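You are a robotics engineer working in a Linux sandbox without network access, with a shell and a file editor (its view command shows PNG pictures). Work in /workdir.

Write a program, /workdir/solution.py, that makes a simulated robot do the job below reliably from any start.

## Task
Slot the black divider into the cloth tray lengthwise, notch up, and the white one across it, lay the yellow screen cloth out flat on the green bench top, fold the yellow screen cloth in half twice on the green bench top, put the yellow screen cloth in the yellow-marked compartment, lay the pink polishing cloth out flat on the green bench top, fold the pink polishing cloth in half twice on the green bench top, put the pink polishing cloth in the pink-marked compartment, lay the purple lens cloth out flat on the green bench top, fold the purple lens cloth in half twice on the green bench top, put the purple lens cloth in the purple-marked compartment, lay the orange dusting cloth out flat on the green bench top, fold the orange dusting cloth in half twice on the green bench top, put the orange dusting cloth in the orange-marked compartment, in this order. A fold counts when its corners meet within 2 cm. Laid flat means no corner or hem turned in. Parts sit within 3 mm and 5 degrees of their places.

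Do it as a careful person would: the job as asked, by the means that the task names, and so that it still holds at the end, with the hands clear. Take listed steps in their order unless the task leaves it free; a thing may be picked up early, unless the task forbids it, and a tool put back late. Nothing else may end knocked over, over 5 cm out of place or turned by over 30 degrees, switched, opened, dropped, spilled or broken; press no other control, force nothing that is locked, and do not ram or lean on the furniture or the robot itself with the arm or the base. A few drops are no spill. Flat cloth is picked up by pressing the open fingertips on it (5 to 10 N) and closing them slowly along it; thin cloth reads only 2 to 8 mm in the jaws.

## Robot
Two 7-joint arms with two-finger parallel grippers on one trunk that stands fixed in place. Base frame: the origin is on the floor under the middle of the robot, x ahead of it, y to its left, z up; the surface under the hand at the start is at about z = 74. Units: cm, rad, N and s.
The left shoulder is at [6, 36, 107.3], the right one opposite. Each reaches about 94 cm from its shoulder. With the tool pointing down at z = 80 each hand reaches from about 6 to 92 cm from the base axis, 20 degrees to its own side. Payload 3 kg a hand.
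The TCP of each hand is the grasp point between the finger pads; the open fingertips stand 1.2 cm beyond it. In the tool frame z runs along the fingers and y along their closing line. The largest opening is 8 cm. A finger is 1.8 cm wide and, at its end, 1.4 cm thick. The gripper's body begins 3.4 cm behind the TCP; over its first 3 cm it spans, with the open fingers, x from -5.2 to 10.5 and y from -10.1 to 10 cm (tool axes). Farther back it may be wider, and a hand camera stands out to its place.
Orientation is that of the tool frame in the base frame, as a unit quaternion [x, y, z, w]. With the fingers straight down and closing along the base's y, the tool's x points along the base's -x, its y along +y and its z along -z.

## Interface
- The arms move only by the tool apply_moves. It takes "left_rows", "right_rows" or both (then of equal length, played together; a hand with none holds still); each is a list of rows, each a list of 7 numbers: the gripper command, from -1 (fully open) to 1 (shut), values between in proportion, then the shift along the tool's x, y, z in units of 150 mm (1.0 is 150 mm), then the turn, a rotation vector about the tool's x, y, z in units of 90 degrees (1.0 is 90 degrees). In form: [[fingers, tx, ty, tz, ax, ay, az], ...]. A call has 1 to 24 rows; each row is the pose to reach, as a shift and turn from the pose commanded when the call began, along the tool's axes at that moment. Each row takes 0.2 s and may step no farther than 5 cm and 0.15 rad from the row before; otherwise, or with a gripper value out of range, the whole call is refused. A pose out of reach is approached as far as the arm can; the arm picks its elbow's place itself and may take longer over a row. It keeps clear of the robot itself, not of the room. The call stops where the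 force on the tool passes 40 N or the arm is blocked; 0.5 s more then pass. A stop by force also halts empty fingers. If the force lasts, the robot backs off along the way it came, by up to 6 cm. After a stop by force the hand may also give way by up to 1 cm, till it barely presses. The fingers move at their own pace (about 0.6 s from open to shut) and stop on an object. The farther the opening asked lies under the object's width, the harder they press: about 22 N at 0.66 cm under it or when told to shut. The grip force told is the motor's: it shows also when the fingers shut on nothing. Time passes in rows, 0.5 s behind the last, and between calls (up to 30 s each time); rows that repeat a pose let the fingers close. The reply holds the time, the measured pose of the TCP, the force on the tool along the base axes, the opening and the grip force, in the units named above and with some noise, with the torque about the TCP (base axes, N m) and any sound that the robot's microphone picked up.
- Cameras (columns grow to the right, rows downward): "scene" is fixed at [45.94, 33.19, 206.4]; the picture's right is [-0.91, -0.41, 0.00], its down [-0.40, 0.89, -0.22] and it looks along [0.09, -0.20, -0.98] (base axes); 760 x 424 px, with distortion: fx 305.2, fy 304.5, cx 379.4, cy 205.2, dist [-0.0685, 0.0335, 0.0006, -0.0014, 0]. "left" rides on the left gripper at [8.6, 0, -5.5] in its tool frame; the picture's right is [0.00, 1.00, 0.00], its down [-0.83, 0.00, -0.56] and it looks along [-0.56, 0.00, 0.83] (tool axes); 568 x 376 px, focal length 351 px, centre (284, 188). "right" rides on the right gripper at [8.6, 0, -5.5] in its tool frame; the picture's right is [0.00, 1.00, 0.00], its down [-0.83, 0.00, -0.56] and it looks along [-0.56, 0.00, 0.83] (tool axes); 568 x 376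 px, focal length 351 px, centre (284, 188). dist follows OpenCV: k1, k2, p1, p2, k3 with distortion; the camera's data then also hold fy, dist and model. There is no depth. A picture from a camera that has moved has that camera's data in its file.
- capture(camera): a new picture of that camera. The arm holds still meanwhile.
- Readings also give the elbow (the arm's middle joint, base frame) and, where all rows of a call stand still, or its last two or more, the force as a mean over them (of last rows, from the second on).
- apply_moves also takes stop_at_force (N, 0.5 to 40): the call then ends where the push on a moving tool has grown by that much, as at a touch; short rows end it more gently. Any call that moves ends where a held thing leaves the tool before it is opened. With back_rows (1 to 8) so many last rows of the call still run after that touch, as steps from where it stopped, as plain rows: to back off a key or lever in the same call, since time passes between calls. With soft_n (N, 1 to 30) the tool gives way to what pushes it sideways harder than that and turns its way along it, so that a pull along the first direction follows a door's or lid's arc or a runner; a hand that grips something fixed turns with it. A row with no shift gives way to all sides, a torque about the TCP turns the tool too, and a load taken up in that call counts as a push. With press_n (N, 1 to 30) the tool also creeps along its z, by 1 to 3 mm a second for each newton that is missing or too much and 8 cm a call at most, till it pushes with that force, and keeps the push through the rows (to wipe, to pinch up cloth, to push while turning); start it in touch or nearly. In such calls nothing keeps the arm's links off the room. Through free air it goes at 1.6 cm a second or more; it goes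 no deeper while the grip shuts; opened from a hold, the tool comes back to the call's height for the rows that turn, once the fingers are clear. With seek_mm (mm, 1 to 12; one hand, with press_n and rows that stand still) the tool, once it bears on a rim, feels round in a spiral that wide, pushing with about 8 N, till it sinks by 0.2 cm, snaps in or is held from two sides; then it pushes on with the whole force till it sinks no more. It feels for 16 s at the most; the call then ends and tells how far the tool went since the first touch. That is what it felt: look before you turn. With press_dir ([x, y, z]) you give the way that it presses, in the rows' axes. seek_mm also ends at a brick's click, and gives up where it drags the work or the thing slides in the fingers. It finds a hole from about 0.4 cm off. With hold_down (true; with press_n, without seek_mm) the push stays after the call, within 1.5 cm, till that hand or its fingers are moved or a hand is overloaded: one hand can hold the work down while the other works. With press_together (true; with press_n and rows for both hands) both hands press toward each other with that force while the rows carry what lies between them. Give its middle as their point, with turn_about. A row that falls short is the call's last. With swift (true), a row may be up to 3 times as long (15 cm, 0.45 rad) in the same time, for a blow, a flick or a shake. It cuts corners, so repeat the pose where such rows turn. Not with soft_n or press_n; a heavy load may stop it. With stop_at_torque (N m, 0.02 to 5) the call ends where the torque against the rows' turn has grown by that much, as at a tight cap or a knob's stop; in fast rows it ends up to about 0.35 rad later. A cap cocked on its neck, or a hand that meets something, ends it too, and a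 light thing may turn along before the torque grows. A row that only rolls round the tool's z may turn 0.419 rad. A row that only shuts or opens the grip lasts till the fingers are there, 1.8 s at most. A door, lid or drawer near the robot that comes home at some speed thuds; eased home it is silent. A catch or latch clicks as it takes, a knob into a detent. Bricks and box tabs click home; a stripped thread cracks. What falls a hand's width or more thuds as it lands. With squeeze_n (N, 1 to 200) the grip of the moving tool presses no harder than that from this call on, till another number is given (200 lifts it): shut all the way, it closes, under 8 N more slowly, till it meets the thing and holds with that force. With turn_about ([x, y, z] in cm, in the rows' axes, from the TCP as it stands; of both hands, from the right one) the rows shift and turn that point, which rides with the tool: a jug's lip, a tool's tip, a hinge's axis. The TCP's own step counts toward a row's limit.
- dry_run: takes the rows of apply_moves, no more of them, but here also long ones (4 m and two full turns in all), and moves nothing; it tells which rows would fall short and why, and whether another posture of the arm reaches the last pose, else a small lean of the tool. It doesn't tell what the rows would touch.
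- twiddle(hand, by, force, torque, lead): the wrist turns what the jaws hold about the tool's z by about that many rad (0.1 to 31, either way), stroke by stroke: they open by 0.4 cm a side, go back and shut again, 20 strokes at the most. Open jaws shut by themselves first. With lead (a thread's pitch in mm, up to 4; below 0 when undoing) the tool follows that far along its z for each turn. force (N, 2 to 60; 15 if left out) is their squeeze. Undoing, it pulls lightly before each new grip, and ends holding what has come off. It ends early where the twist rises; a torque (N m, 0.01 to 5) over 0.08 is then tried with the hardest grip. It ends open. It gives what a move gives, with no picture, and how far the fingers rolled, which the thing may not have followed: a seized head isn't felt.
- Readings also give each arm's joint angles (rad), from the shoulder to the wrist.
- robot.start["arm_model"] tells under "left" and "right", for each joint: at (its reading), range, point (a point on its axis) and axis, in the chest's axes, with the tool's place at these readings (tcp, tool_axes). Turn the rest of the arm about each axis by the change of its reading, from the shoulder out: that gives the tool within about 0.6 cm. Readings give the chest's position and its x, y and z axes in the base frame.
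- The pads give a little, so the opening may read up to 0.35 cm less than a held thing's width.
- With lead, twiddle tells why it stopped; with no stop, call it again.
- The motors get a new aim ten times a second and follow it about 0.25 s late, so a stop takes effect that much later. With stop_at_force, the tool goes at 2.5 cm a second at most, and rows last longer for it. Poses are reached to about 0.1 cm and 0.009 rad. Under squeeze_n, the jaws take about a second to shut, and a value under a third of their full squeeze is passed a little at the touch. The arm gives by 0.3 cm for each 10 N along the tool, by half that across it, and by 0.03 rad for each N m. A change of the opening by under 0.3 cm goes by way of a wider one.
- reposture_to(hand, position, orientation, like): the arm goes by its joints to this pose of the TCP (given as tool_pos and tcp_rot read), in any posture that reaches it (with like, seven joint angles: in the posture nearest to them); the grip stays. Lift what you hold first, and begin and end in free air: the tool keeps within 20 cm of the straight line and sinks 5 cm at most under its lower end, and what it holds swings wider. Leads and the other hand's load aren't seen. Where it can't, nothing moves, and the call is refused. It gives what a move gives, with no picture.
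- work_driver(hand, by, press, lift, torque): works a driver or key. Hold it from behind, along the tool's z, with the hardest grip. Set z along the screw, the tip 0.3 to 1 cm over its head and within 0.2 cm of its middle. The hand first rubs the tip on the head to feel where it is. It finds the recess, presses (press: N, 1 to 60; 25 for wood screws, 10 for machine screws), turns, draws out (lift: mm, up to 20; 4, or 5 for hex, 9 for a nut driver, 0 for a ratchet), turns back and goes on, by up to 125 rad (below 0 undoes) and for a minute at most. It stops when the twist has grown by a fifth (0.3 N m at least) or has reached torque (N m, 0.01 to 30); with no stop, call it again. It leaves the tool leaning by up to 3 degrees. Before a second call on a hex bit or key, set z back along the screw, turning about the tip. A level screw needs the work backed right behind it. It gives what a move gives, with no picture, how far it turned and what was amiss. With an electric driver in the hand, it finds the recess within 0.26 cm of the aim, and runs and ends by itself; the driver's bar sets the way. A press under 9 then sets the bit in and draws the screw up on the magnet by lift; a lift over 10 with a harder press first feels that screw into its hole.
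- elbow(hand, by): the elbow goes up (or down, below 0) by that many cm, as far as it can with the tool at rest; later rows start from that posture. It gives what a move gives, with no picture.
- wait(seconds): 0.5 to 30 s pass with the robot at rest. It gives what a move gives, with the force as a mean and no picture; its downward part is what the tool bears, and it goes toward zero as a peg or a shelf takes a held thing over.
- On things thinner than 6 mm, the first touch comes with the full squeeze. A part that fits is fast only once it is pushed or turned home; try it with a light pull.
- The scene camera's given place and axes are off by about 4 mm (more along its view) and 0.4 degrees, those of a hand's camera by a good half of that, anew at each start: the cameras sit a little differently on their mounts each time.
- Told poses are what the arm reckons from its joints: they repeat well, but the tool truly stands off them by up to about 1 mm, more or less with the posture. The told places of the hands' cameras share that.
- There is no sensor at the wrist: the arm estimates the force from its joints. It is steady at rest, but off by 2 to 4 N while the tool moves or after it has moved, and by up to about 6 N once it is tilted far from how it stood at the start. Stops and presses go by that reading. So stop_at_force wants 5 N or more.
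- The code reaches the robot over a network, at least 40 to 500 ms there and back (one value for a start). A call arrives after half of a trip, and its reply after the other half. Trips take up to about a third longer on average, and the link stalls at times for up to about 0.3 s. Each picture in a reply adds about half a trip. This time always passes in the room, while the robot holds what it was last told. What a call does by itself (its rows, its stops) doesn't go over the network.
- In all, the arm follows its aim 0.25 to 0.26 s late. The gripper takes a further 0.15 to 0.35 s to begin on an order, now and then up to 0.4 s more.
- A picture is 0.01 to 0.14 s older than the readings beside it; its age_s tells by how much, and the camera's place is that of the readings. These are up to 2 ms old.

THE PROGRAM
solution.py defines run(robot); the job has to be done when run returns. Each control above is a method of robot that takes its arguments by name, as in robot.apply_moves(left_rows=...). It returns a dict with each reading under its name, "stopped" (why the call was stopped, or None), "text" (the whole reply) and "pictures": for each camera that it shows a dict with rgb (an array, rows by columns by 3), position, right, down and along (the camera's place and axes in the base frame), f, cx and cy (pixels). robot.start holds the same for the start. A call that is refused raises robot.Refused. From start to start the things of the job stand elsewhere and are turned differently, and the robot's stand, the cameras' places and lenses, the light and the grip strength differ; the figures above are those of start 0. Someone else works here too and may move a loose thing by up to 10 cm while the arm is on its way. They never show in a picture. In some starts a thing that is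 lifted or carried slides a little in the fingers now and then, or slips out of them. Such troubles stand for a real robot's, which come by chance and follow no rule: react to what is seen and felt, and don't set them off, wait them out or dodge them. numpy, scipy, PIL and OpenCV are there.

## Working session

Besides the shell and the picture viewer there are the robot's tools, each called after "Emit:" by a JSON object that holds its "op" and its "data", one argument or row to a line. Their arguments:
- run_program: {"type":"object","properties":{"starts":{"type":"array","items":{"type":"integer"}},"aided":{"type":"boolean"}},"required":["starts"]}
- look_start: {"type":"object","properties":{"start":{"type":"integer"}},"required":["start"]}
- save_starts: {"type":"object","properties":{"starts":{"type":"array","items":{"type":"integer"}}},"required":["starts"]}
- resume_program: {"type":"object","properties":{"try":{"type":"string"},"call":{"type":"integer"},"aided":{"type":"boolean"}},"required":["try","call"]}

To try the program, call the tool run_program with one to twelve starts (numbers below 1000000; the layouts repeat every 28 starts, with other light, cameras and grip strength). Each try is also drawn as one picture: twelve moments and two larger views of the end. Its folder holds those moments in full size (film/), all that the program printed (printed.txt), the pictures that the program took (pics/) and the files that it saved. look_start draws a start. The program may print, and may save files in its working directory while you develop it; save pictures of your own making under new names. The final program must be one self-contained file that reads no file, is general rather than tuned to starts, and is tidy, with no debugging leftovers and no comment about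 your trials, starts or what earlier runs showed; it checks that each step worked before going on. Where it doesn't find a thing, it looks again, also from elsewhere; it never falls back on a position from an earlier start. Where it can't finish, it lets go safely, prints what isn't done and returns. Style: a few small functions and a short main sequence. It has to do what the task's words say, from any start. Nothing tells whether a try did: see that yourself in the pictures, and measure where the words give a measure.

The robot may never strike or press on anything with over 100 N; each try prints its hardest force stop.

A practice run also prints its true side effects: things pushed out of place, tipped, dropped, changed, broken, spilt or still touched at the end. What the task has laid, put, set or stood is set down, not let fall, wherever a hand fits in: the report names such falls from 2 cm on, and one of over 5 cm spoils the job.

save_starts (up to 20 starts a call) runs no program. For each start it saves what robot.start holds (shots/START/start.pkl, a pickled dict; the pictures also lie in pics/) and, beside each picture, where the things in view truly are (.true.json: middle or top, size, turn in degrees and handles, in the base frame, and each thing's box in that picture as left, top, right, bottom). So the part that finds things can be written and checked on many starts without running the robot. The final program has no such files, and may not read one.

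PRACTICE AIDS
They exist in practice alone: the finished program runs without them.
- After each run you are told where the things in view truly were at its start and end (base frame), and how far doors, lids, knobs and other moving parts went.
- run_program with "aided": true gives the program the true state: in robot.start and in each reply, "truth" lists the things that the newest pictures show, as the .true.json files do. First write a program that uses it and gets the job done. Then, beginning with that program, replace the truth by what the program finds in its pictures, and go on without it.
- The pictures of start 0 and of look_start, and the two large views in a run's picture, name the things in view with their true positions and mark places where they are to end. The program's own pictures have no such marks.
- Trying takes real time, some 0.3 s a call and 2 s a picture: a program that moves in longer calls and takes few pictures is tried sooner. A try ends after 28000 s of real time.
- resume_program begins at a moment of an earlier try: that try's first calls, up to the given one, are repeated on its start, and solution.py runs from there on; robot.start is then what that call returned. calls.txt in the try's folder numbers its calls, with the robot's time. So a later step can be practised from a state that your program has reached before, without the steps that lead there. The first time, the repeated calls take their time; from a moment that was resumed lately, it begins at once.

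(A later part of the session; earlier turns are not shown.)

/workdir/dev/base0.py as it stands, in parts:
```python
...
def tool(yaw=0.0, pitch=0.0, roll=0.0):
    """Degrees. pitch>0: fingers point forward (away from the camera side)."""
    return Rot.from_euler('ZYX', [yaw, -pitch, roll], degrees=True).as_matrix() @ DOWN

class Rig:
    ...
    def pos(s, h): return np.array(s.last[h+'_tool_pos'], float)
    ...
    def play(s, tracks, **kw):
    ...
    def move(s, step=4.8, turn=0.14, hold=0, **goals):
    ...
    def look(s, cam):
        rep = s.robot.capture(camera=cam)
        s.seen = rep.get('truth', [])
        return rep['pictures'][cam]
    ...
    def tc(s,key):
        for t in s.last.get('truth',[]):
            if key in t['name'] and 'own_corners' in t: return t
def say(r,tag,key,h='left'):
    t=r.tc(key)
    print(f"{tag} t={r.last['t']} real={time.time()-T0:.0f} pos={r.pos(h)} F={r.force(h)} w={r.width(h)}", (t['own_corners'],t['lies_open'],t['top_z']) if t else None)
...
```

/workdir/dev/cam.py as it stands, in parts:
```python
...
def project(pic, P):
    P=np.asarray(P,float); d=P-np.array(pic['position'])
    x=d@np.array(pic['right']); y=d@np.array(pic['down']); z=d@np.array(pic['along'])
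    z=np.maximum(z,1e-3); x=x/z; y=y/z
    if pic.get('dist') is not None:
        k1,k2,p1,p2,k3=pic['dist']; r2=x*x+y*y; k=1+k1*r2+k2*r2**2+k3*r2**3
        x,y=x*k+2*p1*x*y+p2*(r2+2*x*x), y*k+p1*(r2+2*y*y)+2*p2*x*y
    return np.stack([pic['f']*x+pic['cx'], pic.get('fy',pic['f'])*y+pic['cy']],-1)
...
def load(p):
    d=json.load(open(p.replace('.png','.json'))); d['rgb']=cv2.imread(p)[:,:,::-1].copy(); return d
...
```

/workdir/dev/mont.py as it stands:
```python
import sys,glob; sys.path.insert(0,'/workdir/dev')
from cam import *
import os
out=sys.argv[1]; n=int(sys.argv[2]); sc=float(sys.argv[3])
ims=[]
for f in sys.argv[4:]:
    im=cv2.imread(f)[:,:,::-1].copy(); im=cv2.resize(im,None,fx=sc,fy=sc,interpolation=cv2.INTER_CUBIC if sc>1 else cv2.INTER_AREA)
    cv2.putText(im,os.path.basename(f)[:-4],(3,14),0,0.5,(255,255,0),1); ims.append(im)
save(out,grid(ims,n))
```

```bash
cd /workdir; d=$(ls -d runs/* | tail -1); cat $d/printed.txt; python3 dev/mont.py view/a.png 3 1 $(ls $d/pics/*.png | grep -v '/000_' | grep -v scene)
```

```text
above t=3.4 real=3 pos=[36.72 17.57 79.95] F=[ 0.9 -0.2  0.5] w=3.49 ([[38.9, 26.5, 74.1], [34.3, 35.1, 74.1], [31.3, 21.8, 74.6], [36.6, 16.1, 74.2]], 0.22, 78.5)
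stopped stopped in row 11 (left hand): the force on the tool changed by as much as was asked; the commanded pose now lies on the row's line, as far along as the tool got
touch t=7.3 real=9 pos=[36.61 17.6  75.34] F=[-0.6 -0.5  6.9] w=3.51 ([[38.9, 26.5, 74.1], [34.3, 35.1, 74.1], [31.3, 21.8, 74.6], [36.4, 16.1, 74.1]], 0.21, 78.5)
t: 7.3
left_tool_pos: [36.61, 17.6, 75.34]
left_tcp_rot: [-0.707, 0.707, 0.0, 0.002]
left_force: [-0.6, -0.5, 6.9]
left_moment: [-0.07, 0.15, 0.13]
left_width: 3.51
left_grasp_force: 0.0
left_joint angles: [0.714, 0.347, -0.052, 2.77, 0.494, 0.031, 1.744]
left_elbow: [20.2, 24.19, 134.2]
right_tool_pos: [42.02, -21.99, 98.0]
right_tcp_rot: [-0.624, 0.625, 0.331, 0.333]
right_force: [0.0, -2.2, 0.8]
right_moment: [0.16, -0.49, 0.17]
right_width: 8.0
right_grasp_force: 0.0
right_joint angles: [0.888, -0.419, -0.86, 2.772, 0.962, 0.846, -2.241]
right_elbow: [5.9, -46.1, 138.39]
left joints allow a turn about the tool's z of: [6.283, -0.873]
chest position: [-0.01, 0.0, 107.3]
chest axes: [[1.0, 0.0, 0.0001], [0.0, 1.0, 0.0], [-0.0001, 0.0, 1.0]]
stopped in row 11 (left hand): the force on the tool changed by as much as was asked; the commanded pose now lies on the row's line, as far along as the tool got
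stopped stopped in row 9 (left hand): the force on the tool passed its limit at 40 N (the readings are from after the stop); the commanded pose is now the measured one
shut t=11.8 real=20 pos=[36.62 17.61 75.51] F=[ 1.4 -0.9  1.7] w=0.18 ([[38.9, 26.5, 74.1], [34.3, 35.1, 74.1], [31.5, 21.7, 74.4], [35.9, 15.8, 74.2]], 0.22, 78.6)
stopped stopped in row 3 (left hand): the held thing left the tool; the commanded pose is now the measured one
up t=16.2 real=32 pos=[37.09 17.17 79.2 ] F=[-0.6  1.4  1.9] w=0.0 ([[38.9, 26.5, 74.1], [34.3, 35.1, 74.1], [31.5, 21.7, 74.4], [35.9, 15.7, 74.3]], 0.22, 78.5)
turn t=20.4 real=36 pos=[ 42.08  14.02 117.94] F=[-1.  -0.5 -1.1] w=0.0 ([[38.9, 26.5, 74.1], [34.3, 35.1, 74.1], [31.5, 21.7, 74.4], [35.9, 15.7, 74.3]], 0.22, 78.5)
turn t=23.2 real=39 pos=[ 42.04  13.92 118.01] F=[-0.1 -0.9  0.8] w=0.0 ([[38.9, 26.5, 74.1], [34.3, 35.1, 74.1], [31.5, 21.7, 74.4], [35.9, 15.7, 74.3]], 0.22, 78.5)
turn t=26.1 real=41 pos=[ 41.95  14.03 118.05] F=[-1.  -0.6  1.7] w=0.0 ([[38.9, 26.5, 74.1], [34.3, 35.1, 74.1], [31.5, 21.7, 74.4], [35.9, 15.7, 74.3]], 0.22, 78.5)
turn t=29.0 real=44 pos=[ 42.02  14.05 117.92] F=[-0.2  0.2  0.1] w=0.0 ([[38.9, 26.5, 74.1], [34.3, 35.1, 74.1], [31.5, 21.7, 74.4], [35.9, 15.7, 74.3]], 0.22, 78.5)
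laid t=37.6 real=52 pos=[41.92 31.85 75.91] F=[-0.8 -0.4  1.2] w=0.0 ([[38.9, 26.5, 74.1], [34.3, 35.1, 74.1], [31.5, 21.7, 74.4], [35.9, 15.7, 74.3]], 0.22, 78.5)
```

View /workdir/view/a.png

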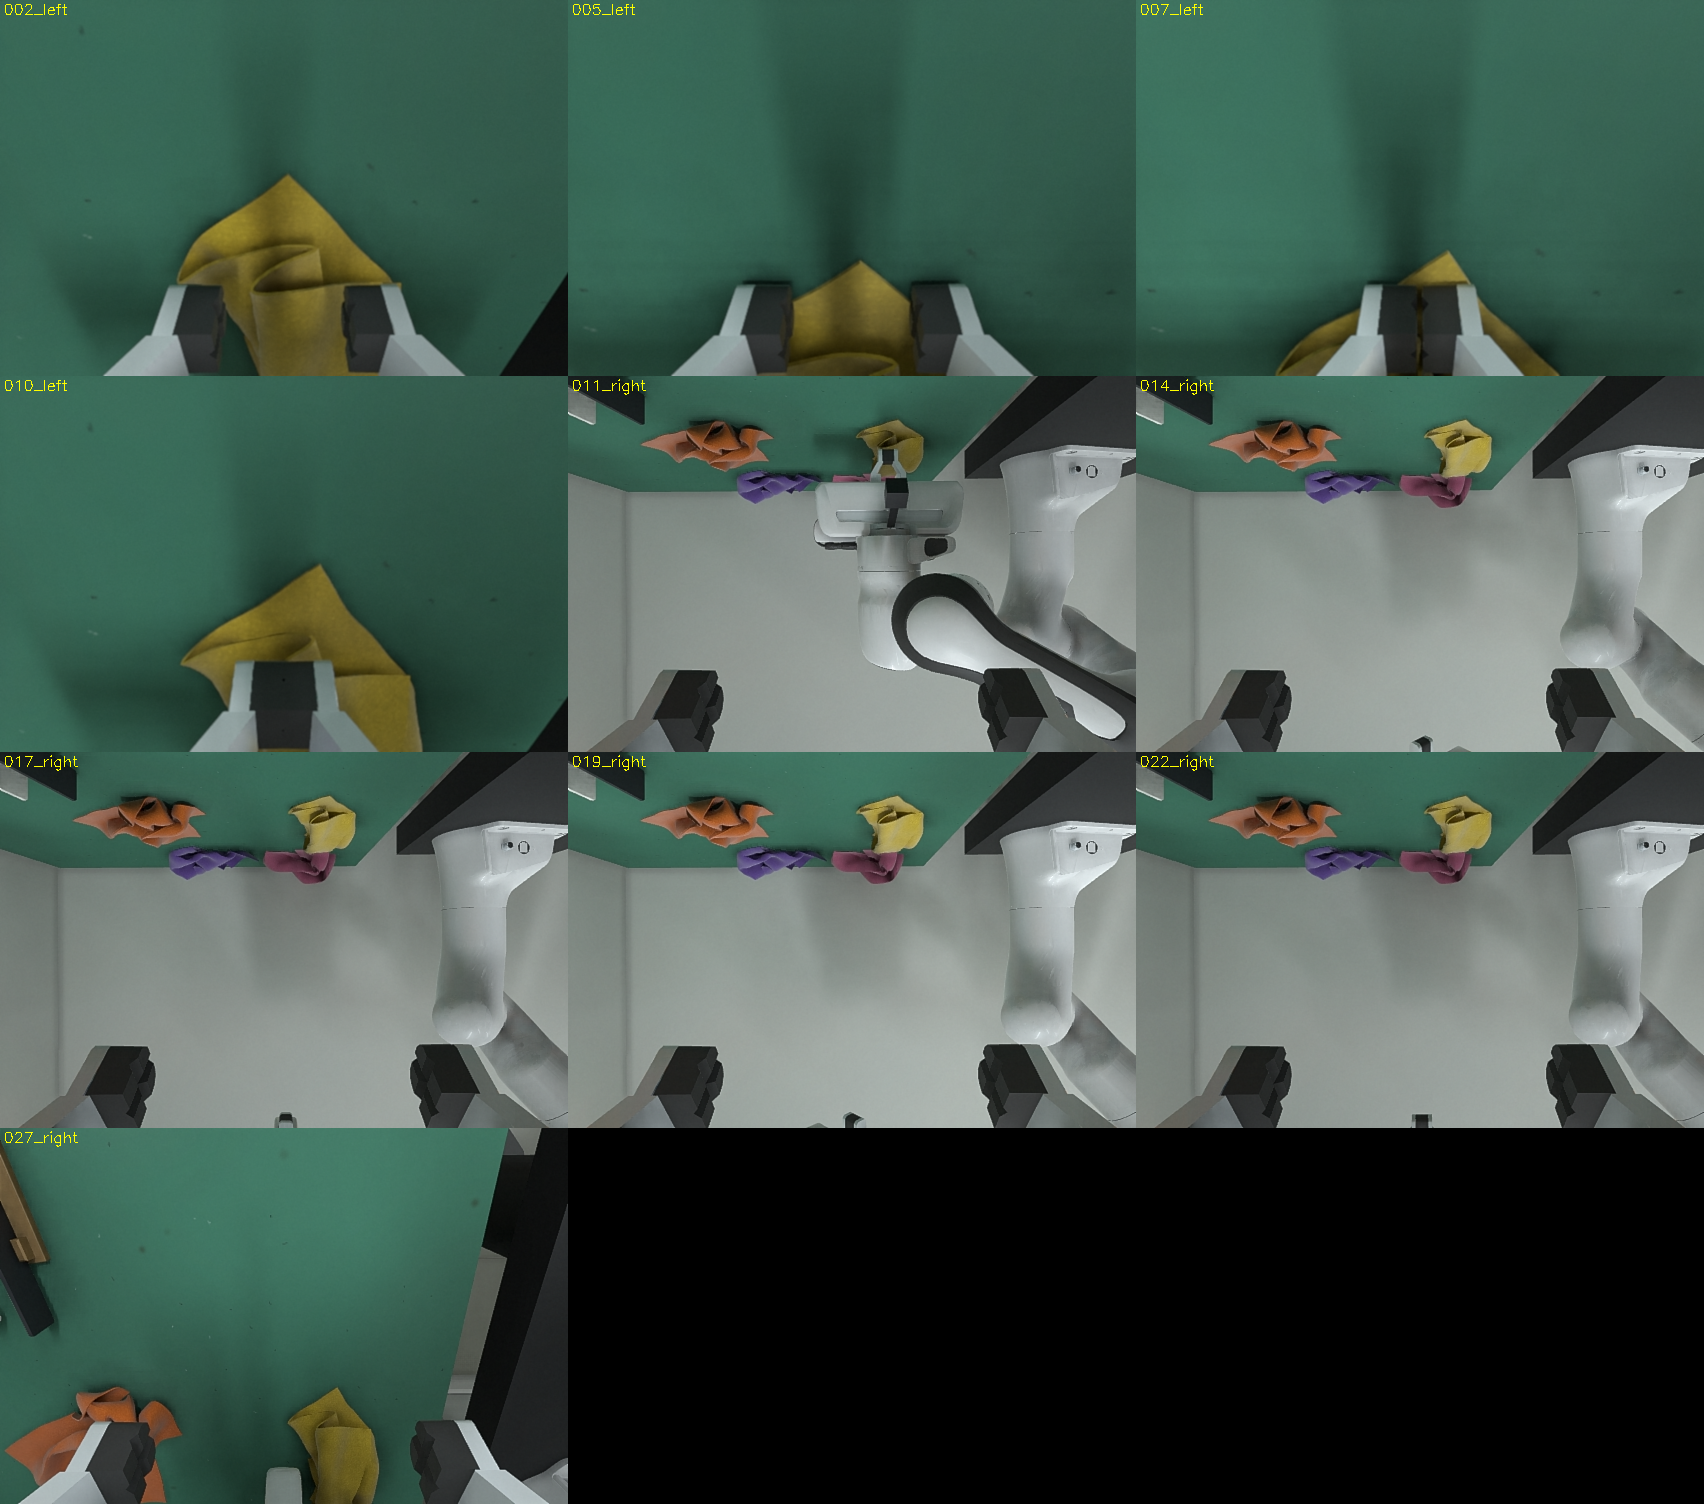

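```bash
cd /workdir; cat > dev/e2.py <<'E'
def run(robot):
    r = Rig(robot)
    v={50.36:0,64.28:1,52.8:2,59.2:3}[robot.start['left_tool_pos'][0]]
    c=np.array(r.tc('yellow')['own_corners'][3])
    inset,g0,yaw,F=[(2.5,4,90,7),(1.0,4,0,7),(1.5,5.5,90,7),(2.0,3,0,7)][v]
    p=c+[0,inset,0]
    R=tool(yaw)
    r.move(left=([p[0],p[1],80],R,g0), right=([42,-22,100],tool(90,56)))
    r.move(left=([p[0],p[1],76],R,g0))
    r.move(left=([p[0],p[1],74.5],R),stop_at_force=6,step=0.5)
    say(r,'touch','yellow')
    r.play({'left':[(r.pos('left'),R,g) for g in [g0,g0,*np.linspace(g0,0,12),0]]},press_n=F)
    say(r,'shut','yellow')
    r.look('left')
    r.move(left=[(r.pos('left')+[0,0,4],),([42,14,116],R)],step=3)
    say(r,'up','yellow')
    r.look('left')
    if r.last['stopped']: return
    r.look('right')
    for y in (30,-30):
        r.move(left=([42,14,116],tool(y)))
        say(r,'turn','yellow')
        r.look('right')
    r.move(left=[([42,0,114],tool(0)),([42,0,106],),([42,15,88],),([42,35,76],)])
    say(r,'laid','yellow')
    r.move(right=([42,0,100],tool(90,0)))
    r.look('right')
E
cat dev/base0.py dev/e2.py > solution.py
```

```text
(no output)
```

Emit:
{"op": "run_program", "data": {
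  "starts": [0,1,3,6],
  "aided": true
}}

```text
start 0: the program ran to its end; ended at 32 s after 15 calls; force stops 1, the hardest at 40 N; side effects: cl yellow is still touched; picture: runs/006_start0/film.png
truly, at the start (base frame, cm): black divider middle [67.7, -9.7, 76.5], turned -82.0 degrees; white divider middle [72.9, -8.9, 76.5], turned -82.0 degrees; yellow screen cloth middle [35.2, 27.4, 75.7], its own corners [[38.9, 26.5, 74.1], [34.3, 35.1, 74.1], [31.3, 21.8, 74.6], [36.6, 16.1, 74.2]], 22% lying open; green bench top top [63.0, 2.5, 74.0], turned 90.0 degrees; yellow-marked compartment top [36.3, -22.8, 74.4], turned -90.0 degrees; pink polishing cloth middle [37.8, 51.6, 75.8], its own corners [[39.9, 44.9, 74.1], [32.3, 53.0, 74.1], [33.4, 63.5, 74.1], [42.4, 48.2, 74.2]], 38% lying open; pink-marked compartment top [53.7, -22.8, 74.4], turned -90.0 degrees; purple lens cloth middle [61.0, 49.8, 75.4], its own corners [[62.9, 53.8, 74.1], [56.7, 59.9, 74.1], [47.9, 46.8, 76.1], [59.7, 43.5, 74.1]], 40% lying open; purple-marked compartment top [36.3, -39.2, 74.4], turned -90.0 degrees; orange dusting cloth middle [63.4, 23.1, 75.5], its own corners [[59.5, 16.4, 74.1], [54.2, 22.7, 74.1], [57.7, 34.4, 74.2], [76.5, 25.1, 74.1]], 42% lying open; orange-marked compartment top [53.7, -39.2, 74.4], turned -90.0 degrees; cloth tray middle [45.0, -31.0, 76.0], turned -90.0 degrees; divider stand middle [70.3, -9.3, 75.0], turned -82.0 degrees
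truly, at the end (base frame, cm): black divider middle [67.7, -9.7, 76.5], turned -82.0 degrees; white divider middle [72.9, -8.9, 76.5], turned -82.0 degrees; yellow screen cloth middle [45.8, 23.6, 75.2], its own corners [[41.0, 9.4, 74.6], [53.1, 13.5, 74.2], [42.7, 30.1, 74.1], [39.8, 24.9, 74.1]], 42% lying open; green bench top top [63.0, 2.5, 74.0], turned 90.0 degrees; pink polishing cloth middle [37.8, 51.6, 75.8], its own corners [[39.9, 44.9, 74.1], [32.3, 53.0, 74.1], [33.4, 63.5, 74.1], [42.4, 48.2, 74.2]], 38% lying open; pink-marked compartment top [53.7, -22.8, 74.4], turned -90.0 degrees; purple lens cloth middle [61.0, 49.8, 75.4], its own corners [[62.9, 53.8, 74.1], [56.7, 59.9, 74.1], [47.9, 46.8, 76.1], [59.7, 43.5, 74.1]], 40% lying open; purple-marked compartment top [36.3, -39.2, 74.4], turned -90.0 degrees; orange dusting cloth middle [63.4, 23.1, 75.5], its own corners [[59.5, 16.4, 74.1], [54.2, 22.7, 74.1], [57.7, 34.4, 74.2], [76.5, 25.1, 74.1]], 42% lying open; orange-marked compartment top [53.7, -39.2, 74.4], turned -90.0 degrees; divider stand middle [70.3, -9.3, 75.0], turned -82.0 degrees; cloth tray middle [45.0, -31.0, 76.0], turned -90.0 degrees
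stopped stopped in row 4 (left hand): the force on the tool changed by as much as was asked; the commanded pose now lies on the row's line, as far along as the tool got
touch t=6.2 real=9 pos=[36.65 18.52 75.44] F=[ 0.2 -0.9  1.6] w=4.0 ([[38.9, 26.5, 74.1], [34.3, 35.1, 74.1], [31.4, 21.7, 74.4], [36.5, 16.1, 74.2]], 0.22, 78.5)
stopped stopped in row 14 (left hand): the force on the tool passed its limit at 40 N (the readings are from after the stop); the commanded pose is now the measured one
shut t=11.8 real=24 pos=[36.59 18.58 75.39] F=[0.8 0.  4. ] w=0.29 ([[38.9, 26.5, 74.1], [34.3, 35.1, 74.1], [31.8, 21.4, 74.3], [36.3, 16.0, 74.1]], 0.21, 78.6)
up t=16.9 real=39 pos=[ 41.93  14.08 115.97] F=[-0.8 -0.3 -1.2] w=0.29 ([[43.4, 14.8, 90.9], [46.0, 21.3, 94.7], [37.7, 13.7, 112.2], [41.7, 14.1, 106.5]], 0.12, 117.0)
turn t=20.8 real=49 pos=[ 41.96  13.97 115.95] F=[ 3.  -0.8  0.4] w=0.27 ([[43.7, 12.7, 90.9], [48.4, 14.0, 93.6], [41.3, 18.9, 111.4], [41.7, 13.8, 106.5]], 0.13, 116.8)
turn t=24.1 real=56 pos=[ 42.03  13.99 116.1 ] F=[0.7 0.6 0.1] w=0.23 ([[41.3, 11.9, 90.8], [44.1, 8.5, 93.2], [47.2, 15.8, 111.1], [42.4, 14.5, 106.5]], 0.12, 116.8)
laid t=29.0 real=67 pos=[42.09 34.99 75.94] F=[-0.2 -0.2  0.4] w=0.24 ([[41.0, 9.4, 74.6], [53.1, 13.5, 74.2], [42.7, 30.1, 74.1], [39.9, 24.9, 74.1]], 0.41, 77.6)

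start 1: the program ran to its end; ended at 24 s after 15 calls; force stops 0; side effects: none; picture: runs/006_start1/film.png
truly, at the start (base frame, cm): black divider middle [68.5, -10.6, 76.5], turned -100.0 degrees; white divider middle [73.6, -11.5, 76.5], turned -100.0 degrees; yellow screen cloth middle [35.2, 27.4, 75.7], its own corners [[38.9, 26.5, 74.1], [34.3, 35.1, 74.1], [31.3, 21.8, 74.6], [36.6, 16.1, 74.2]], 22% lying open; green bench top top [63.0, 2.5, 74.0], turned 90.0 degrees; yellow-marked compartment top [36.3, -22.8, 74.4], turned -90.0 degrees; pink polishing cloth middle [37.9, 51.6, 75.8], its own corners [[39.9, 44.9, 74.1], [32.4, 53.0, 74.1], [33.5, 63.5, 74.1], [42.5, 48.2, 74.2]], 38% lying open; pink-marked compartment top [53.7, -22.8, 74.4], turned -90.0 degrees; purple lens cloth middle [60.5, 53.3, 75.7], its own corners [[62.2, 56.0, 74.1], [56.0, 61.4, 74.3], [48.4, 55.0, 74.1], [61.7, 44.2, 74.1]], 38% lying open; purple-marked compartment top [36.3, -39.2, 74.4], turned -90.0 degrees; orange dusting cloth middle [62.9, 28.4, 75.9], its own corners [[59.0, 22.2, 74.1], [55.3, 27.8, 74.1], [54.7, 37.2, 74.4], [73.9, 32.8, 74.1]], 37% lying open; orange-marked compartment top [53.7, -39.2, 74.4], turned -90.0 degrees; cloth tray middle [45.0, -31.0, 76.0], turned -90.0 degrees; divider stand middle [71.0, -11.1, 75.0], turned -100.0 degrees
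truly, at the end (base frame, cm): black divider middle [68.5, -10.6, 76.5], turned -100.0 degrees; white divider middle [73.6, -11.5, 76.5], turned -100.0 degrees; yellow screen cloth middle [35.3, 26.9, 75.4], its own corners [[38.9, 26.5, 74.1], [34.3, 35.1, 74.1], [30.7, 19.7, 74.1], [36.4, 16.0, 74.1]], 22% lying open; green bench top top [63.0, 2.5, 74.0], turned 90.0 degrees; yellow-marked compartment top [36.3, -22.8, 74.4], turned -90.0 degrees; pink polishing cloth middle [37.9, 51.6, 75.8], its own corners [[39.9, 44.9, 74.1], [32.4, 53.0, 74.1], [33.5, 63.5, 74.1], [42.5, 48.2, 74.2]], 38% lying open; pink-marked compartment top [53.7, -22.8, 74.4], turned -90.0 degrees; purple lens cloth middle [60.5, 53.3, 75.7], its own corners [[62.2, 56.0, 74.1], [56.0, 61.4, 74.3], [48.4, 55.0, 74.1], [61.7, 44.2, 74.1]], 38% lying open; purple-marked compartment top [36.3, -39.2, 74.4], turned -90.0 degrees; orange dusting cloth middle [62.9, 28.4, 75.9], its own corners [[59.0, 22.2, 74.1], [55.3, 27.8, 74.1], [54.7, 37.2, 74.4], [73.9, 32.8, 74.1]], 37% lying open; orange-marked compartment top [53.7, -39.2, 74.4], turned -90.0 degrees; cloth tray middle [45.0, -31.0, 76.0], turned -90.0 degrees; divider stand middle [71.0, -11.1, 75.0], turned -100.0 degrees
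stopped stopped in row 3 (left hand): the force on the tool changed by as much as was asked; the commanded pose now lies on the row's line, as far along as the tool got
touch t=5.4 real=7 pos=[36.63 17.12 75.72] F=[0.9 1.4 3.8] w=4.0 ([[38.9, 26.5, 74.1], [34.3, 35.1, 74.1], [30.5, 21.1, 74.5], [36.4, 16.0, 74.2]], 0.22, 78.3)
shut t=9.4 real=17 pos=[36.61 17.14 75.61] F=[0.1 3.4 8.9] w=0.0 ([[39.0, 26.4, 74.1], [34.3, 35.1, 74.1], [30.5, 19.2, 74.1], [36.4, 16.0, 74.1]], 0.22, 78.1)
up t=13.2 real=22 pos=[ 41.99  14.08 115.85] F=[0.2 2.3 0.9] w=0.0 ([[38.9, 26.5, 74.1], [34.3, 35.1, 74.1], [30.7, 19.7, 74.1], [36.4, 16.0, 74.1]], 0.22, 77.8)
turn t=14.8 real=24 pos=[ 42.07  13.98 115.99] F=[1.  1.2 1.5] w=0.0 ([[38.9, 26.5, 74.1], [34.3, 35.1, 74.1], [30.7, 19.7, 74.1], [36.4, 16.0, 74.1]], 0.22, 77.8)
turn t=17.2 real=27 pos=[ 41.97  14.02 115.98] F=[0.6 1.8 1.8] w=0.0 ([[38.9, 26.5, 74.1], [34.3, 35.1, 74.1], [30.7, 19.7, 74.1], [36.4, 16.0, 74.1]], 0.22, 77.8)
laid t=21.9 real=31 pos=[42.07 35.04 76.15] F=[0.6 1.6 0.9] w=0.0 ([[38.9, 26.5, 74.1], [34.3, 35.1, 74.1], [30.7, 19.7, 74.1], [36.4, 16.0, 74.1]], 0.22, 77.8)

start 3: the program ran to its end; ended at 31 s after 15 calls; force stops 0; side effects: cl yellow is still touched; picture: runs/006_start3/film.png
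truly, at the start (base frame, cm): black divider middle [67.9, -8.5, 76.5], turned -89.0 degrees; white divider middle [73.1, -8.3, 76.5], turned -89.0 degrees; yellow screen cloth middle [35.2, 27.4, 75.7], its own corners [[38.9, 26.5, 74.1], [34.3, 35.1, 74.1], [31.3, 21.8, 74.6], [36.6, 16.1, 74.2]], 22% lying open; green bench top top [63.0, 2.5, 74.0], turned 90.0 degrees; yellow-marked compartment top [36.3, -22.8, 74.4], turned -90.0 degrees; pink polishing cloth middle [37.8, 51.6, 75.8], its own corners [[39.9, 44.9, 74.1], [32.3, 53.0, 74.1], [33.4, 63.5, 74.1], [42.4, 48.2, 74.2]], 38% lying open; pink-marked compartment top [53.7, -22.8, 74.4], turned -90.0 degrees; purple lens cloth middle [60.7, 52.6, 76.0], its own corners [[60.5, 53.0, 74.5], [56.7, 59.7, 74.1], [48.8, 48.2, 74.1], [64.5, 42.7, 74.1]], 39% lying open; purple-marked compartment top [36.3, -39.2, 74.4], turned -90.0 degrees; orange dusting cloth middle [60.5, 26.4, 76.0], its own corners [[59.0, 19.7, 74.1], [53.0, 26.0, 74.1], [51.5, 34.6, 74.8], [72.0, 30.4, 74.1]], 38% lying open; orange-marked compartment top [53.7, -39.2, 74.4], turned -90.0 degrees; cloth tray middle [45.0, -31.0, 76.0], turned -90.0 degrees; divider stand middle [70.5, -8.4, 75.0], turned -89.0 degrees
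truly, at the end (base frame, cm): black divider middle [67.9, -8.5, 76.5], turned -89.0 degrees; white divider middle [73.1, -8.3, 76.5], turned -89.0 degrees; yellow screen cloth middle [44.3, 20.6, 74.8], its own corners [[42.9, 15.7, 74.2], [45.0, 6.3, 74.1], [40.9, 14.0, 74.2], [41.7, 35.0, 75.4]], 49% lying open; green bench top top [63.0, 2.5, 74.0], turned 90.0 degrees; pink polishing cloth middle [37.8, 51.6, 75.8], its own corners [[39.9, 44.9, 74.1], [32.3, 53.0, 74.1], [33.4, 63.5, 74.1], [42.4, 48.2, 74.2]], 38% lying open; pink-marked compartment top [53.7, -22.8, 74.4], turned -90.0 degrees; purple lens cloth middle [60.7, 52.6, 76.0], its own corners [[60.5, 53.0, 74.5], [56.7, 59.7, 74.1], [48.8, 48.2, 74.1], [64.5, 42.7, 74.1]], 39% lying open; orange dusting cloth middle [60.5, 26.4, 76.0], its own corners [[59.0, 19.7, 74.1], [53.0, 26.0, 74.1], [51.5, 34.6, 74.8], [72.0, 30.4, 74.1]], 38% lying open; orange-marked compartment top [53.7, -39.2, 74.4], turned -90.0 degrees; divider stand middle [70.5, -8.4, 75.0], turned -89.0 degrees; cloth tray middle [45.0, -31.0, 76.0], turned -90.0 degrees
stopped stopped in row 4 (left hand): the force on the tool changed by as much as was asked; the commanded pose now lies on the row's line, as far along as the tool got
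touch t=5.5 real=7 pos=[36.7  17.61 75.34] F=[-0.8 -0.6  2. ] w=5.5 ([[38.9, 26.5, 74.1], [34.3, 35.1, 74.1], [31.3, 21.8, 74.6], [36.6, 16.1, 74.2]], 0.22, 78.5)
shut t=11.9 real=21 pos=[36.58 17.61 75.34] F=[ 0.1 -1.9  3.4] w=0.22 ([[38.9, 26.5, 74.1], [34.3, 35.1, 74.1], [31.7, 21.7, 74.5], [36.7, 17.2, 74.6]], 0.2, 78.5)
up t=18.2 real=38 pos=[ 41.81  14.21 116.  ] F=[-1.  -0.9  0.1] w=0.22 ([[44.3, 17.8, 93.9], [38.6, 18.9, 83.6], [44.4, 12.6, 93.1], [41.8, 13.8, 115.2]], 0.17, 116.2)
turn t=21.0 real=45 pos=[ 41.98  14.   115.9 ] F=[ 0.1 -1.   1. ] w=0.19 ([[44.7, 12.2, 93.5], [43.2, 20.2, 83.6], [40.7, 11.5, 93.1], [41.7, 13.8, 115.1]], 0.18, 116.2)
turn t=23.4 real=50 pos=[ 42.07  13.94 115.97] F=[ 0.2 -1.1  0.2] w=0.19 ([[41.6, 11.1, 93.7], [47.9, 16.3, 83.7], [39.2, 14.2, 93.1], [41.8, 14.1, 115.2]], 0.18, 116.2)
laid t=27.5 real=60 pos=[41.97 35.09 76.14] F=[ 0.4 -4.1 -0.7] w=0.19 ([[42.9, 15.7, 74.2], [45.0, 6.3, 74.1], [40.9, 14.0, 74.2], [41.7, 35.1, 75.3]], 0.49, 76.7)

start 6: the program ran to its end; ended at 24 s after 15 calls; force stops 0; side effects: none; picture: runs/006_start6/film.png
truly, at the start (base frame, cm): black divider middle [68.1, -2.9, 76.5], turned -87.0 degrees; white divider middle [73.3, -2.6, 76.5], turned -87.0 degrees; yellow screen cloth middle [35.2, 27.4, 75.7], its own corners [[38.9, 26.5, 74.1], [34.3, 35.1, 74.1], [31.3, 21.8, 74.6], [36.6, 16.1, 74.2]], 22% lying open; green bench top top [63.0, 2.5, 74.0], turned 90.0 degrees; yellow-marked compartment top [36.3, -22.8, 74.4], turned -90.0 degrees; pink polishing cloth middle [37.8, 51.6, 75.8], its own corners [[39.9, 44.9, 74.1], [32.3, 53.0, 74.1], [33.4, 63.5, 74.1], [42.4, 48.2, 74.2]], 38% lying open; pink-marked compartment top [53.7, -22.8, 74.4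], turned -90.0 degrees; purple lens cloth middle [58.6, 43.3, 75.7], its own corners [[60.7, 46.8, 74.1], [55.1, 52.8, 74.1], [46.5, 45.6, 74.1], [58.0, 35.7, 74.1]], 38% lying open; orange dusting cloth middle [69.5, 28.8, 75.6], its own corners [[67.0, 22.9, 74.1], [62.4, 28.9, 74.1], [60.0, 35.0, 74.5], [81.0, 35.1, 74.1]], 40% lying open; orange-marked compartment top [53.7, -39.2, 74.4], turned -90.0 degrees; cloth tray middle [45.0, -31.0, 76.0], turned -90.0 degrees; divider stand middle [70.7, -2.7, 75.0], turned -87.0 degrees
truly, at the end (base frame, cm): black divider middle [68.1, -2.9, 76.5], turned -87.0 degrees; white divider middle [73.3, -2.6, 76.5], turned -87.0 degrees; yellow screen cloth middle [35.3, 27.0, 75.4], its own corners [[38.9, 26.4, 74.1], [34.3, 35.1, 74.1], [30.7, 20.1, 74.1], [36.5, 16.0, 74.2]], 22% lying open; green bench top top [63.0, 2.5, 74.0], turned 90.0 degrees; yellow-marked compartment top [36.3, -22.8, 74.4], turned -90.0 degrees; pink polishing cloth middle [37.8, 51.6, 75.8], its own corners [[39.9, 44.9, 74.1], [32.3, 53.0, 74.1], [33.4, 63.5, 74.1], [42.4, 48.2, 74.2]], 38% lying open; pink-marked compartment top [53.7, -22.8, 74.4], turned -90.0 degrees; purple lens cloth middle [58.6, 43.3, 75.7], its own corners [[60.7, 46.8, 74.1], [55.1, 52.8, 74.1], [46.5, 45.6, 74.1], [58.0, 35.7, 74.1]], 38% lying open; purple-marked compartment top [36.3, -39.2, 74.4], turned -90.0 degrees; orange dusting cloth middle [69.5, 28.8, 75.6], its own corners [[67.0, 22.9, 74.1], [62.4, 28.9, 74.1], [60.0, 35.0, 74.5], [81.0, 35.1, 74.1]], 40% lying open; orange-marked compartment top [53.7, -39.2, 74.4], turned -90.0 degrees; divider stand middle [70.7, -2.7, 75.0], turned -87.0 degrees; cloth tray middle [45.0, -31.0, 76.0], turned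 -90.0 degrees
stopped stopped in row 3 (left hand): the force on the tool changed by as much as was asked; the commanded pose now lies on the row's line, as far along as the tool got
touch t=5.2 real=7 pos=[36.63 18.13 75.65] F=[-0.6 -0.1  0.5] w=2.99 ([[38.9, 26.5, 74.1], [34.3, 35.1, 74.1], [30.6, 21.2, 74.4], [36.5, 16.0, 74.2]], 0.22, 78.3)
shut t=8.8 real=17 pos=[36.65 18.16 75.61] F=[-0.5  2.6  5.6] w=0.0 ([[38.9, 26.4, 74.1], [34.3, 35.1, 74.1], [30.6, 19.7, 74.4], [36.5, 16.0, 74.2]], 0.22, 78.0)
up t=12.6 real=22 pos=[ 41.86  14.06 115.73] F=[ 0.7  0.9 -3.4] w=0.0 ([[38.9, 26.4, 74.1], [34.3, 35.1, 74.1], [30.7, 20.1, 74.1], [36.5, 16.0, 74.2]], 0.22, 77.9)
turn t=14.3 real=24 pos=[ 42.01  13.95 115.95] F=[-0.5  0.  -3.7] w=0.0 ([[38.9, 26.4, 74.1], [34.3, 35.1, 74.1], [30.7, 20.1, 74.1], [36.5, 16.0, 74.2]], 0.22, 77.9)
turn t=16.7 real=26 pos=[ 42.06  14.   116.04] F=[ 0.8  1.3 -2.3] w=0.0 ([[38.9, 26.4, 74.1], [34.3, 35.1, 74.1], [30.7, 20.1, 74.1], [36.5, 16.0, 74.2]], 0.22, 77.9)
laid t=21.4 real=30 pos=[41.73 34.83 76.01] F=[-0.2  0.9 -1.6] w=0.0 ([[38.9, 26.4, 74.1], [34.3, 35.1, 74.1], [30.7, 20.1, 74.1], [36.5, 16.0, 74.2]], 0.22, 77.9)
```

```bash
cd /workdir; ds=$(ls -d runs/* | tail -4); ls -ld --time-style=full-iso $ds; python3 dev/mont.py view/a.png 4 0.75 $(for d in $ds; do ls $d/pics/*.png; done | grep -v '/000_' | grep -v scene)
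```

```text
drwxr-xr-x 4 agent agent 4096 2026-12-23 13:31:13.665489874 +0000 runs/006_start0
drwxr-xr-x 4 agent agent 4096 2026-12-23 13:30:44.025488791 +0000 runs/006_start1
drwxr-xr-x 4 agent agent 4096 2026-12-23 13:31:16.313489971 +0000 runs/006_start3
drwxr-xr-x 4 agent agent 4096 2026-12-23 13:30:36.361488511 +0000 runs/006_start6
```

View /workdir/view/a.png

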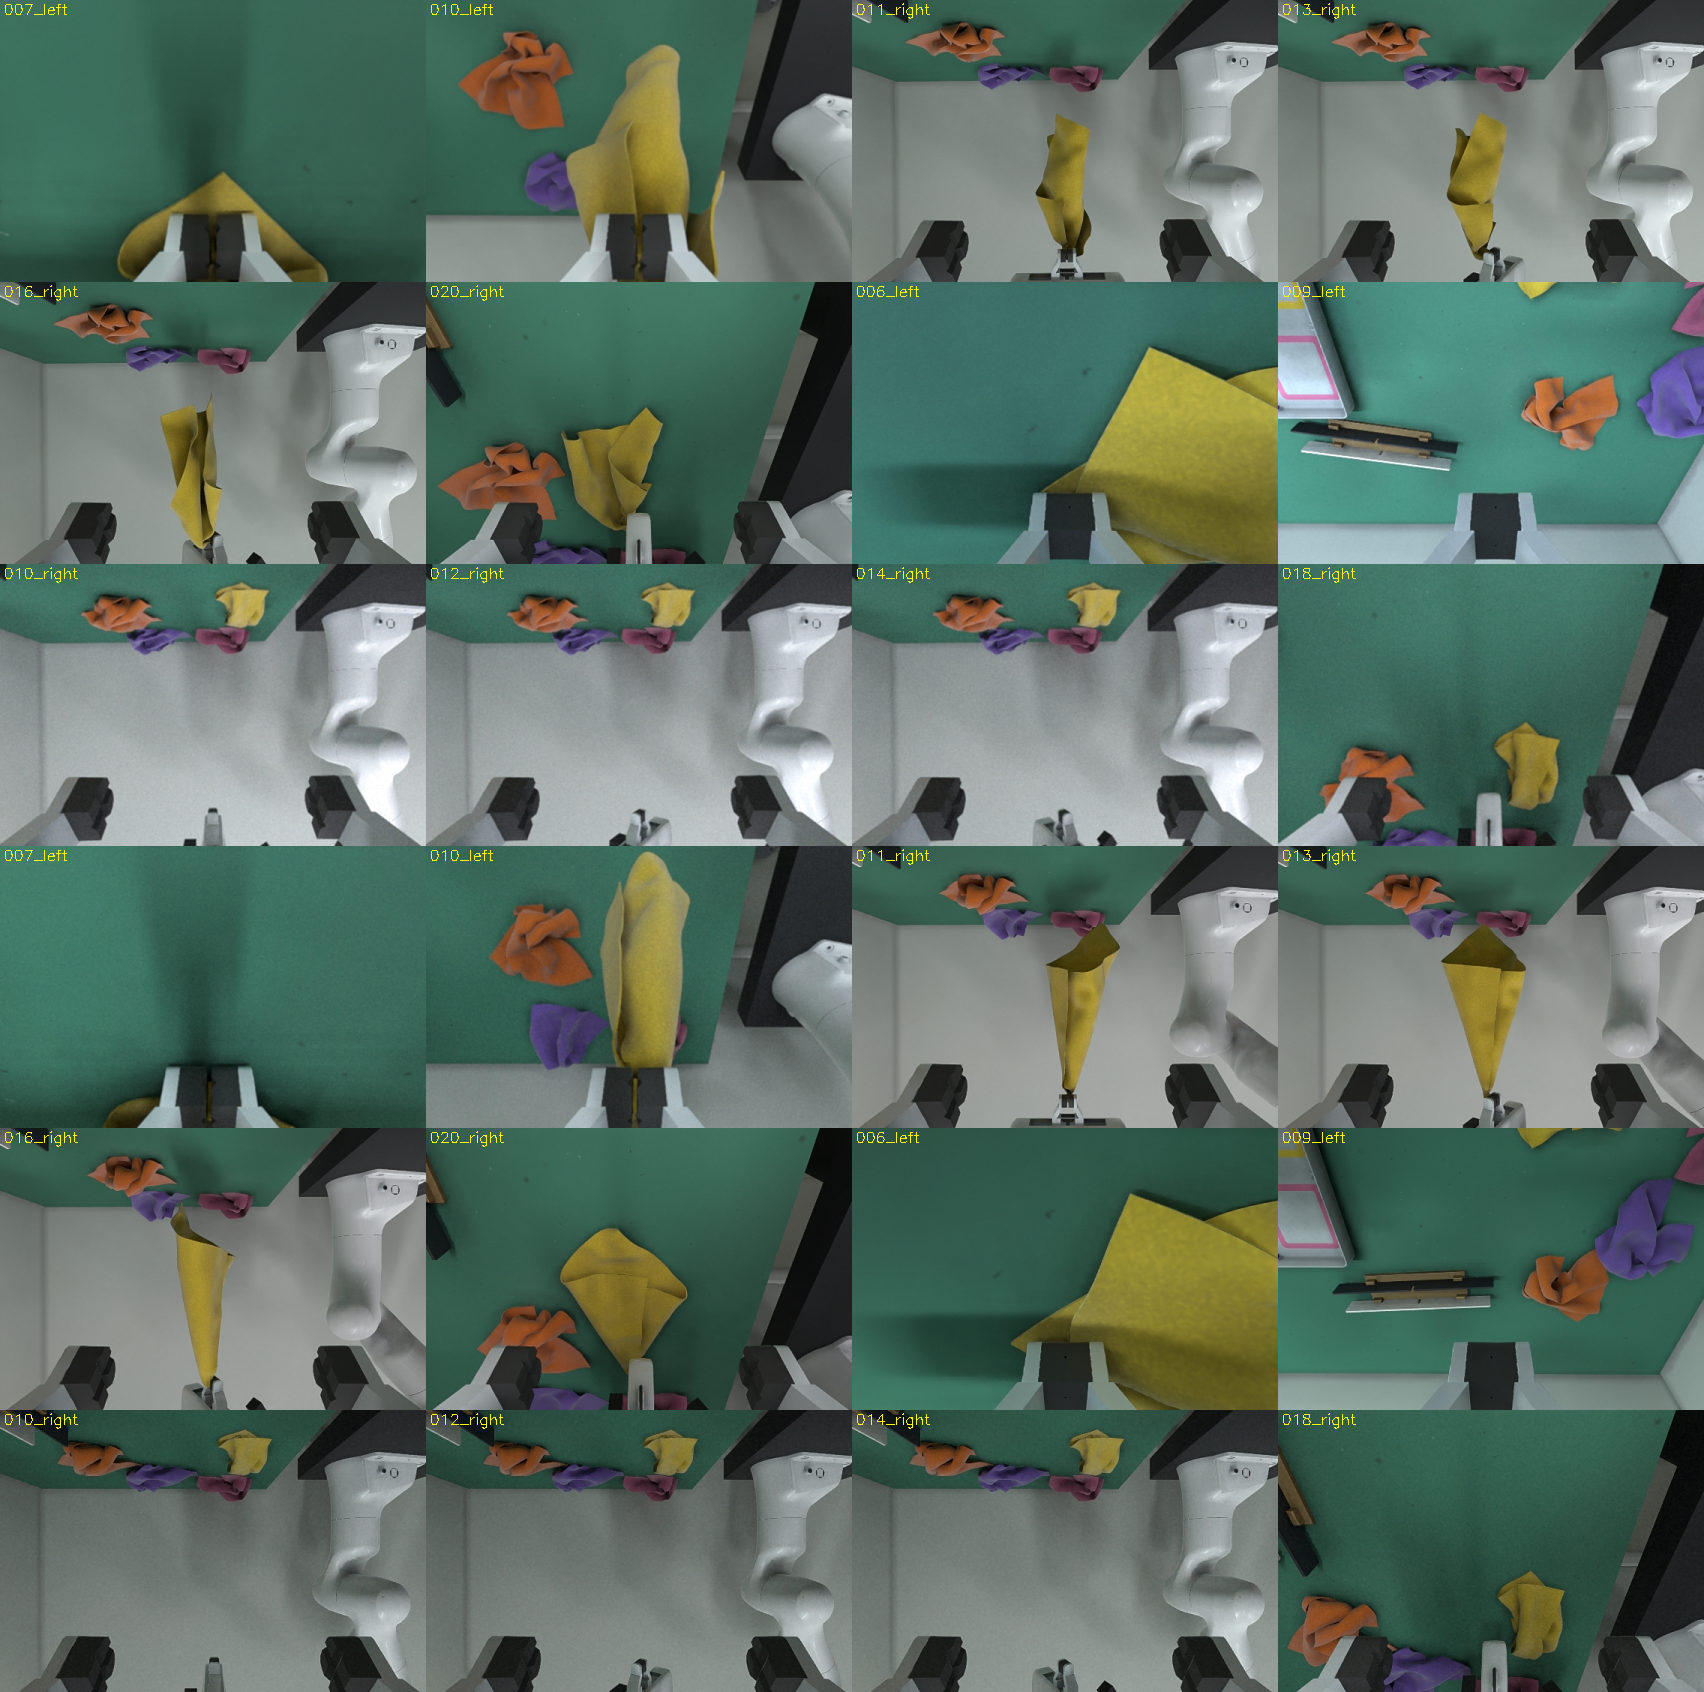

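```bash
cd /workdir
python3 -c "
import sys; sys.path.insert(0,'dev')
from cam import *
import collections
res=collections.defaultdict(list)
for i in range(28):
  s=pickle.load(open(f'shots/{i}/start.pkl','rb'))
  for cam in ('scene','left'):
    p=s['pictures'][cam]
    t=json.load(open(f'shots/{i}/pics/000_{cam}.true.json'))['things']
    im=cv2.GaussianBlur(p['rgb'],(0,0),0.8).astype(np.float32)/255
    hsv=cv2.cvtColor(im,cv2.COLOR_RGB2HSV)
    g=(hsv[...,0]>120)&(hsv[...,0]<195)&(hsv[...,1]>0.3)
    res['green',cam].append(np.median(hsv[g],0)); m=np.median(im[g],0); res['greenrgb',cam].append(m/m[1])
    for x in t:
        if 'own_corners' in x:
            u,v=project(p,x['centre']).astype(int)
            if 4<u<im.shape[1]-4 and 4<v<im.shape[0]-4:
                m=np.median(hsv[v-4:v+5,u-4:u+5].reshape(-1,3),0)
                if m[1]>0.3: res[x['name'],cam].append(m)
np.set_printoptions(precision=2,suppress=True)
for k,v in res.items(): v=np.array(v); print(k,len(v),v.min(0),np.median(v,0),v.max(0))
"
```

```text
('green', 'scene') 28 [144.32   0.37   0.31] [159.51   0.45   0.37] [168.68   0.48   0.48]
('greenrgb', 'scene') 28 [0.52 1.   0.78] [0.56 1.   0.85] [0.63 1.   0.91]
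('yellow screen cloth', 'scene') 27 [44.16  0.54  0.43] [51.26  0.69  0.56] [55.48  0.74  0.72]
('pink polishing cloth', 'scene') 28 [323.68   0.38   0.32] [334.29   0.42   0.37] [348.     0.48   0.48]
('purple lens cloth', 'scene') 28 [248.     0.35   0.17] [253.9    0.46   0.29] [273.91   0.51   0.42]
('orange dusting cloth', 'scene') 27 [18.    0.55  0.25] [20.83  0.69  0.35] [24.3   0.82  0.68]
('green', 'left') 28 [151.43   0.4    0.32] [159.24   0.45   0.39] [171.6    0.5    0.44]
('greenrgb', 'left') 28 [0.5  1.   0.79] [0.55 1.   0.85] [0.6  1.   0.93]
('orange dusting cloth', 'left') 28 [15.38  0.4   0.22] [20.82  0.69  0.47] [24.22  0.79  0.66]
('purple lens cloth', 'left') 7 [252.45   0.34   0.31] [254.35   0.48   0.42] [258.89   0.5    0.57]
```

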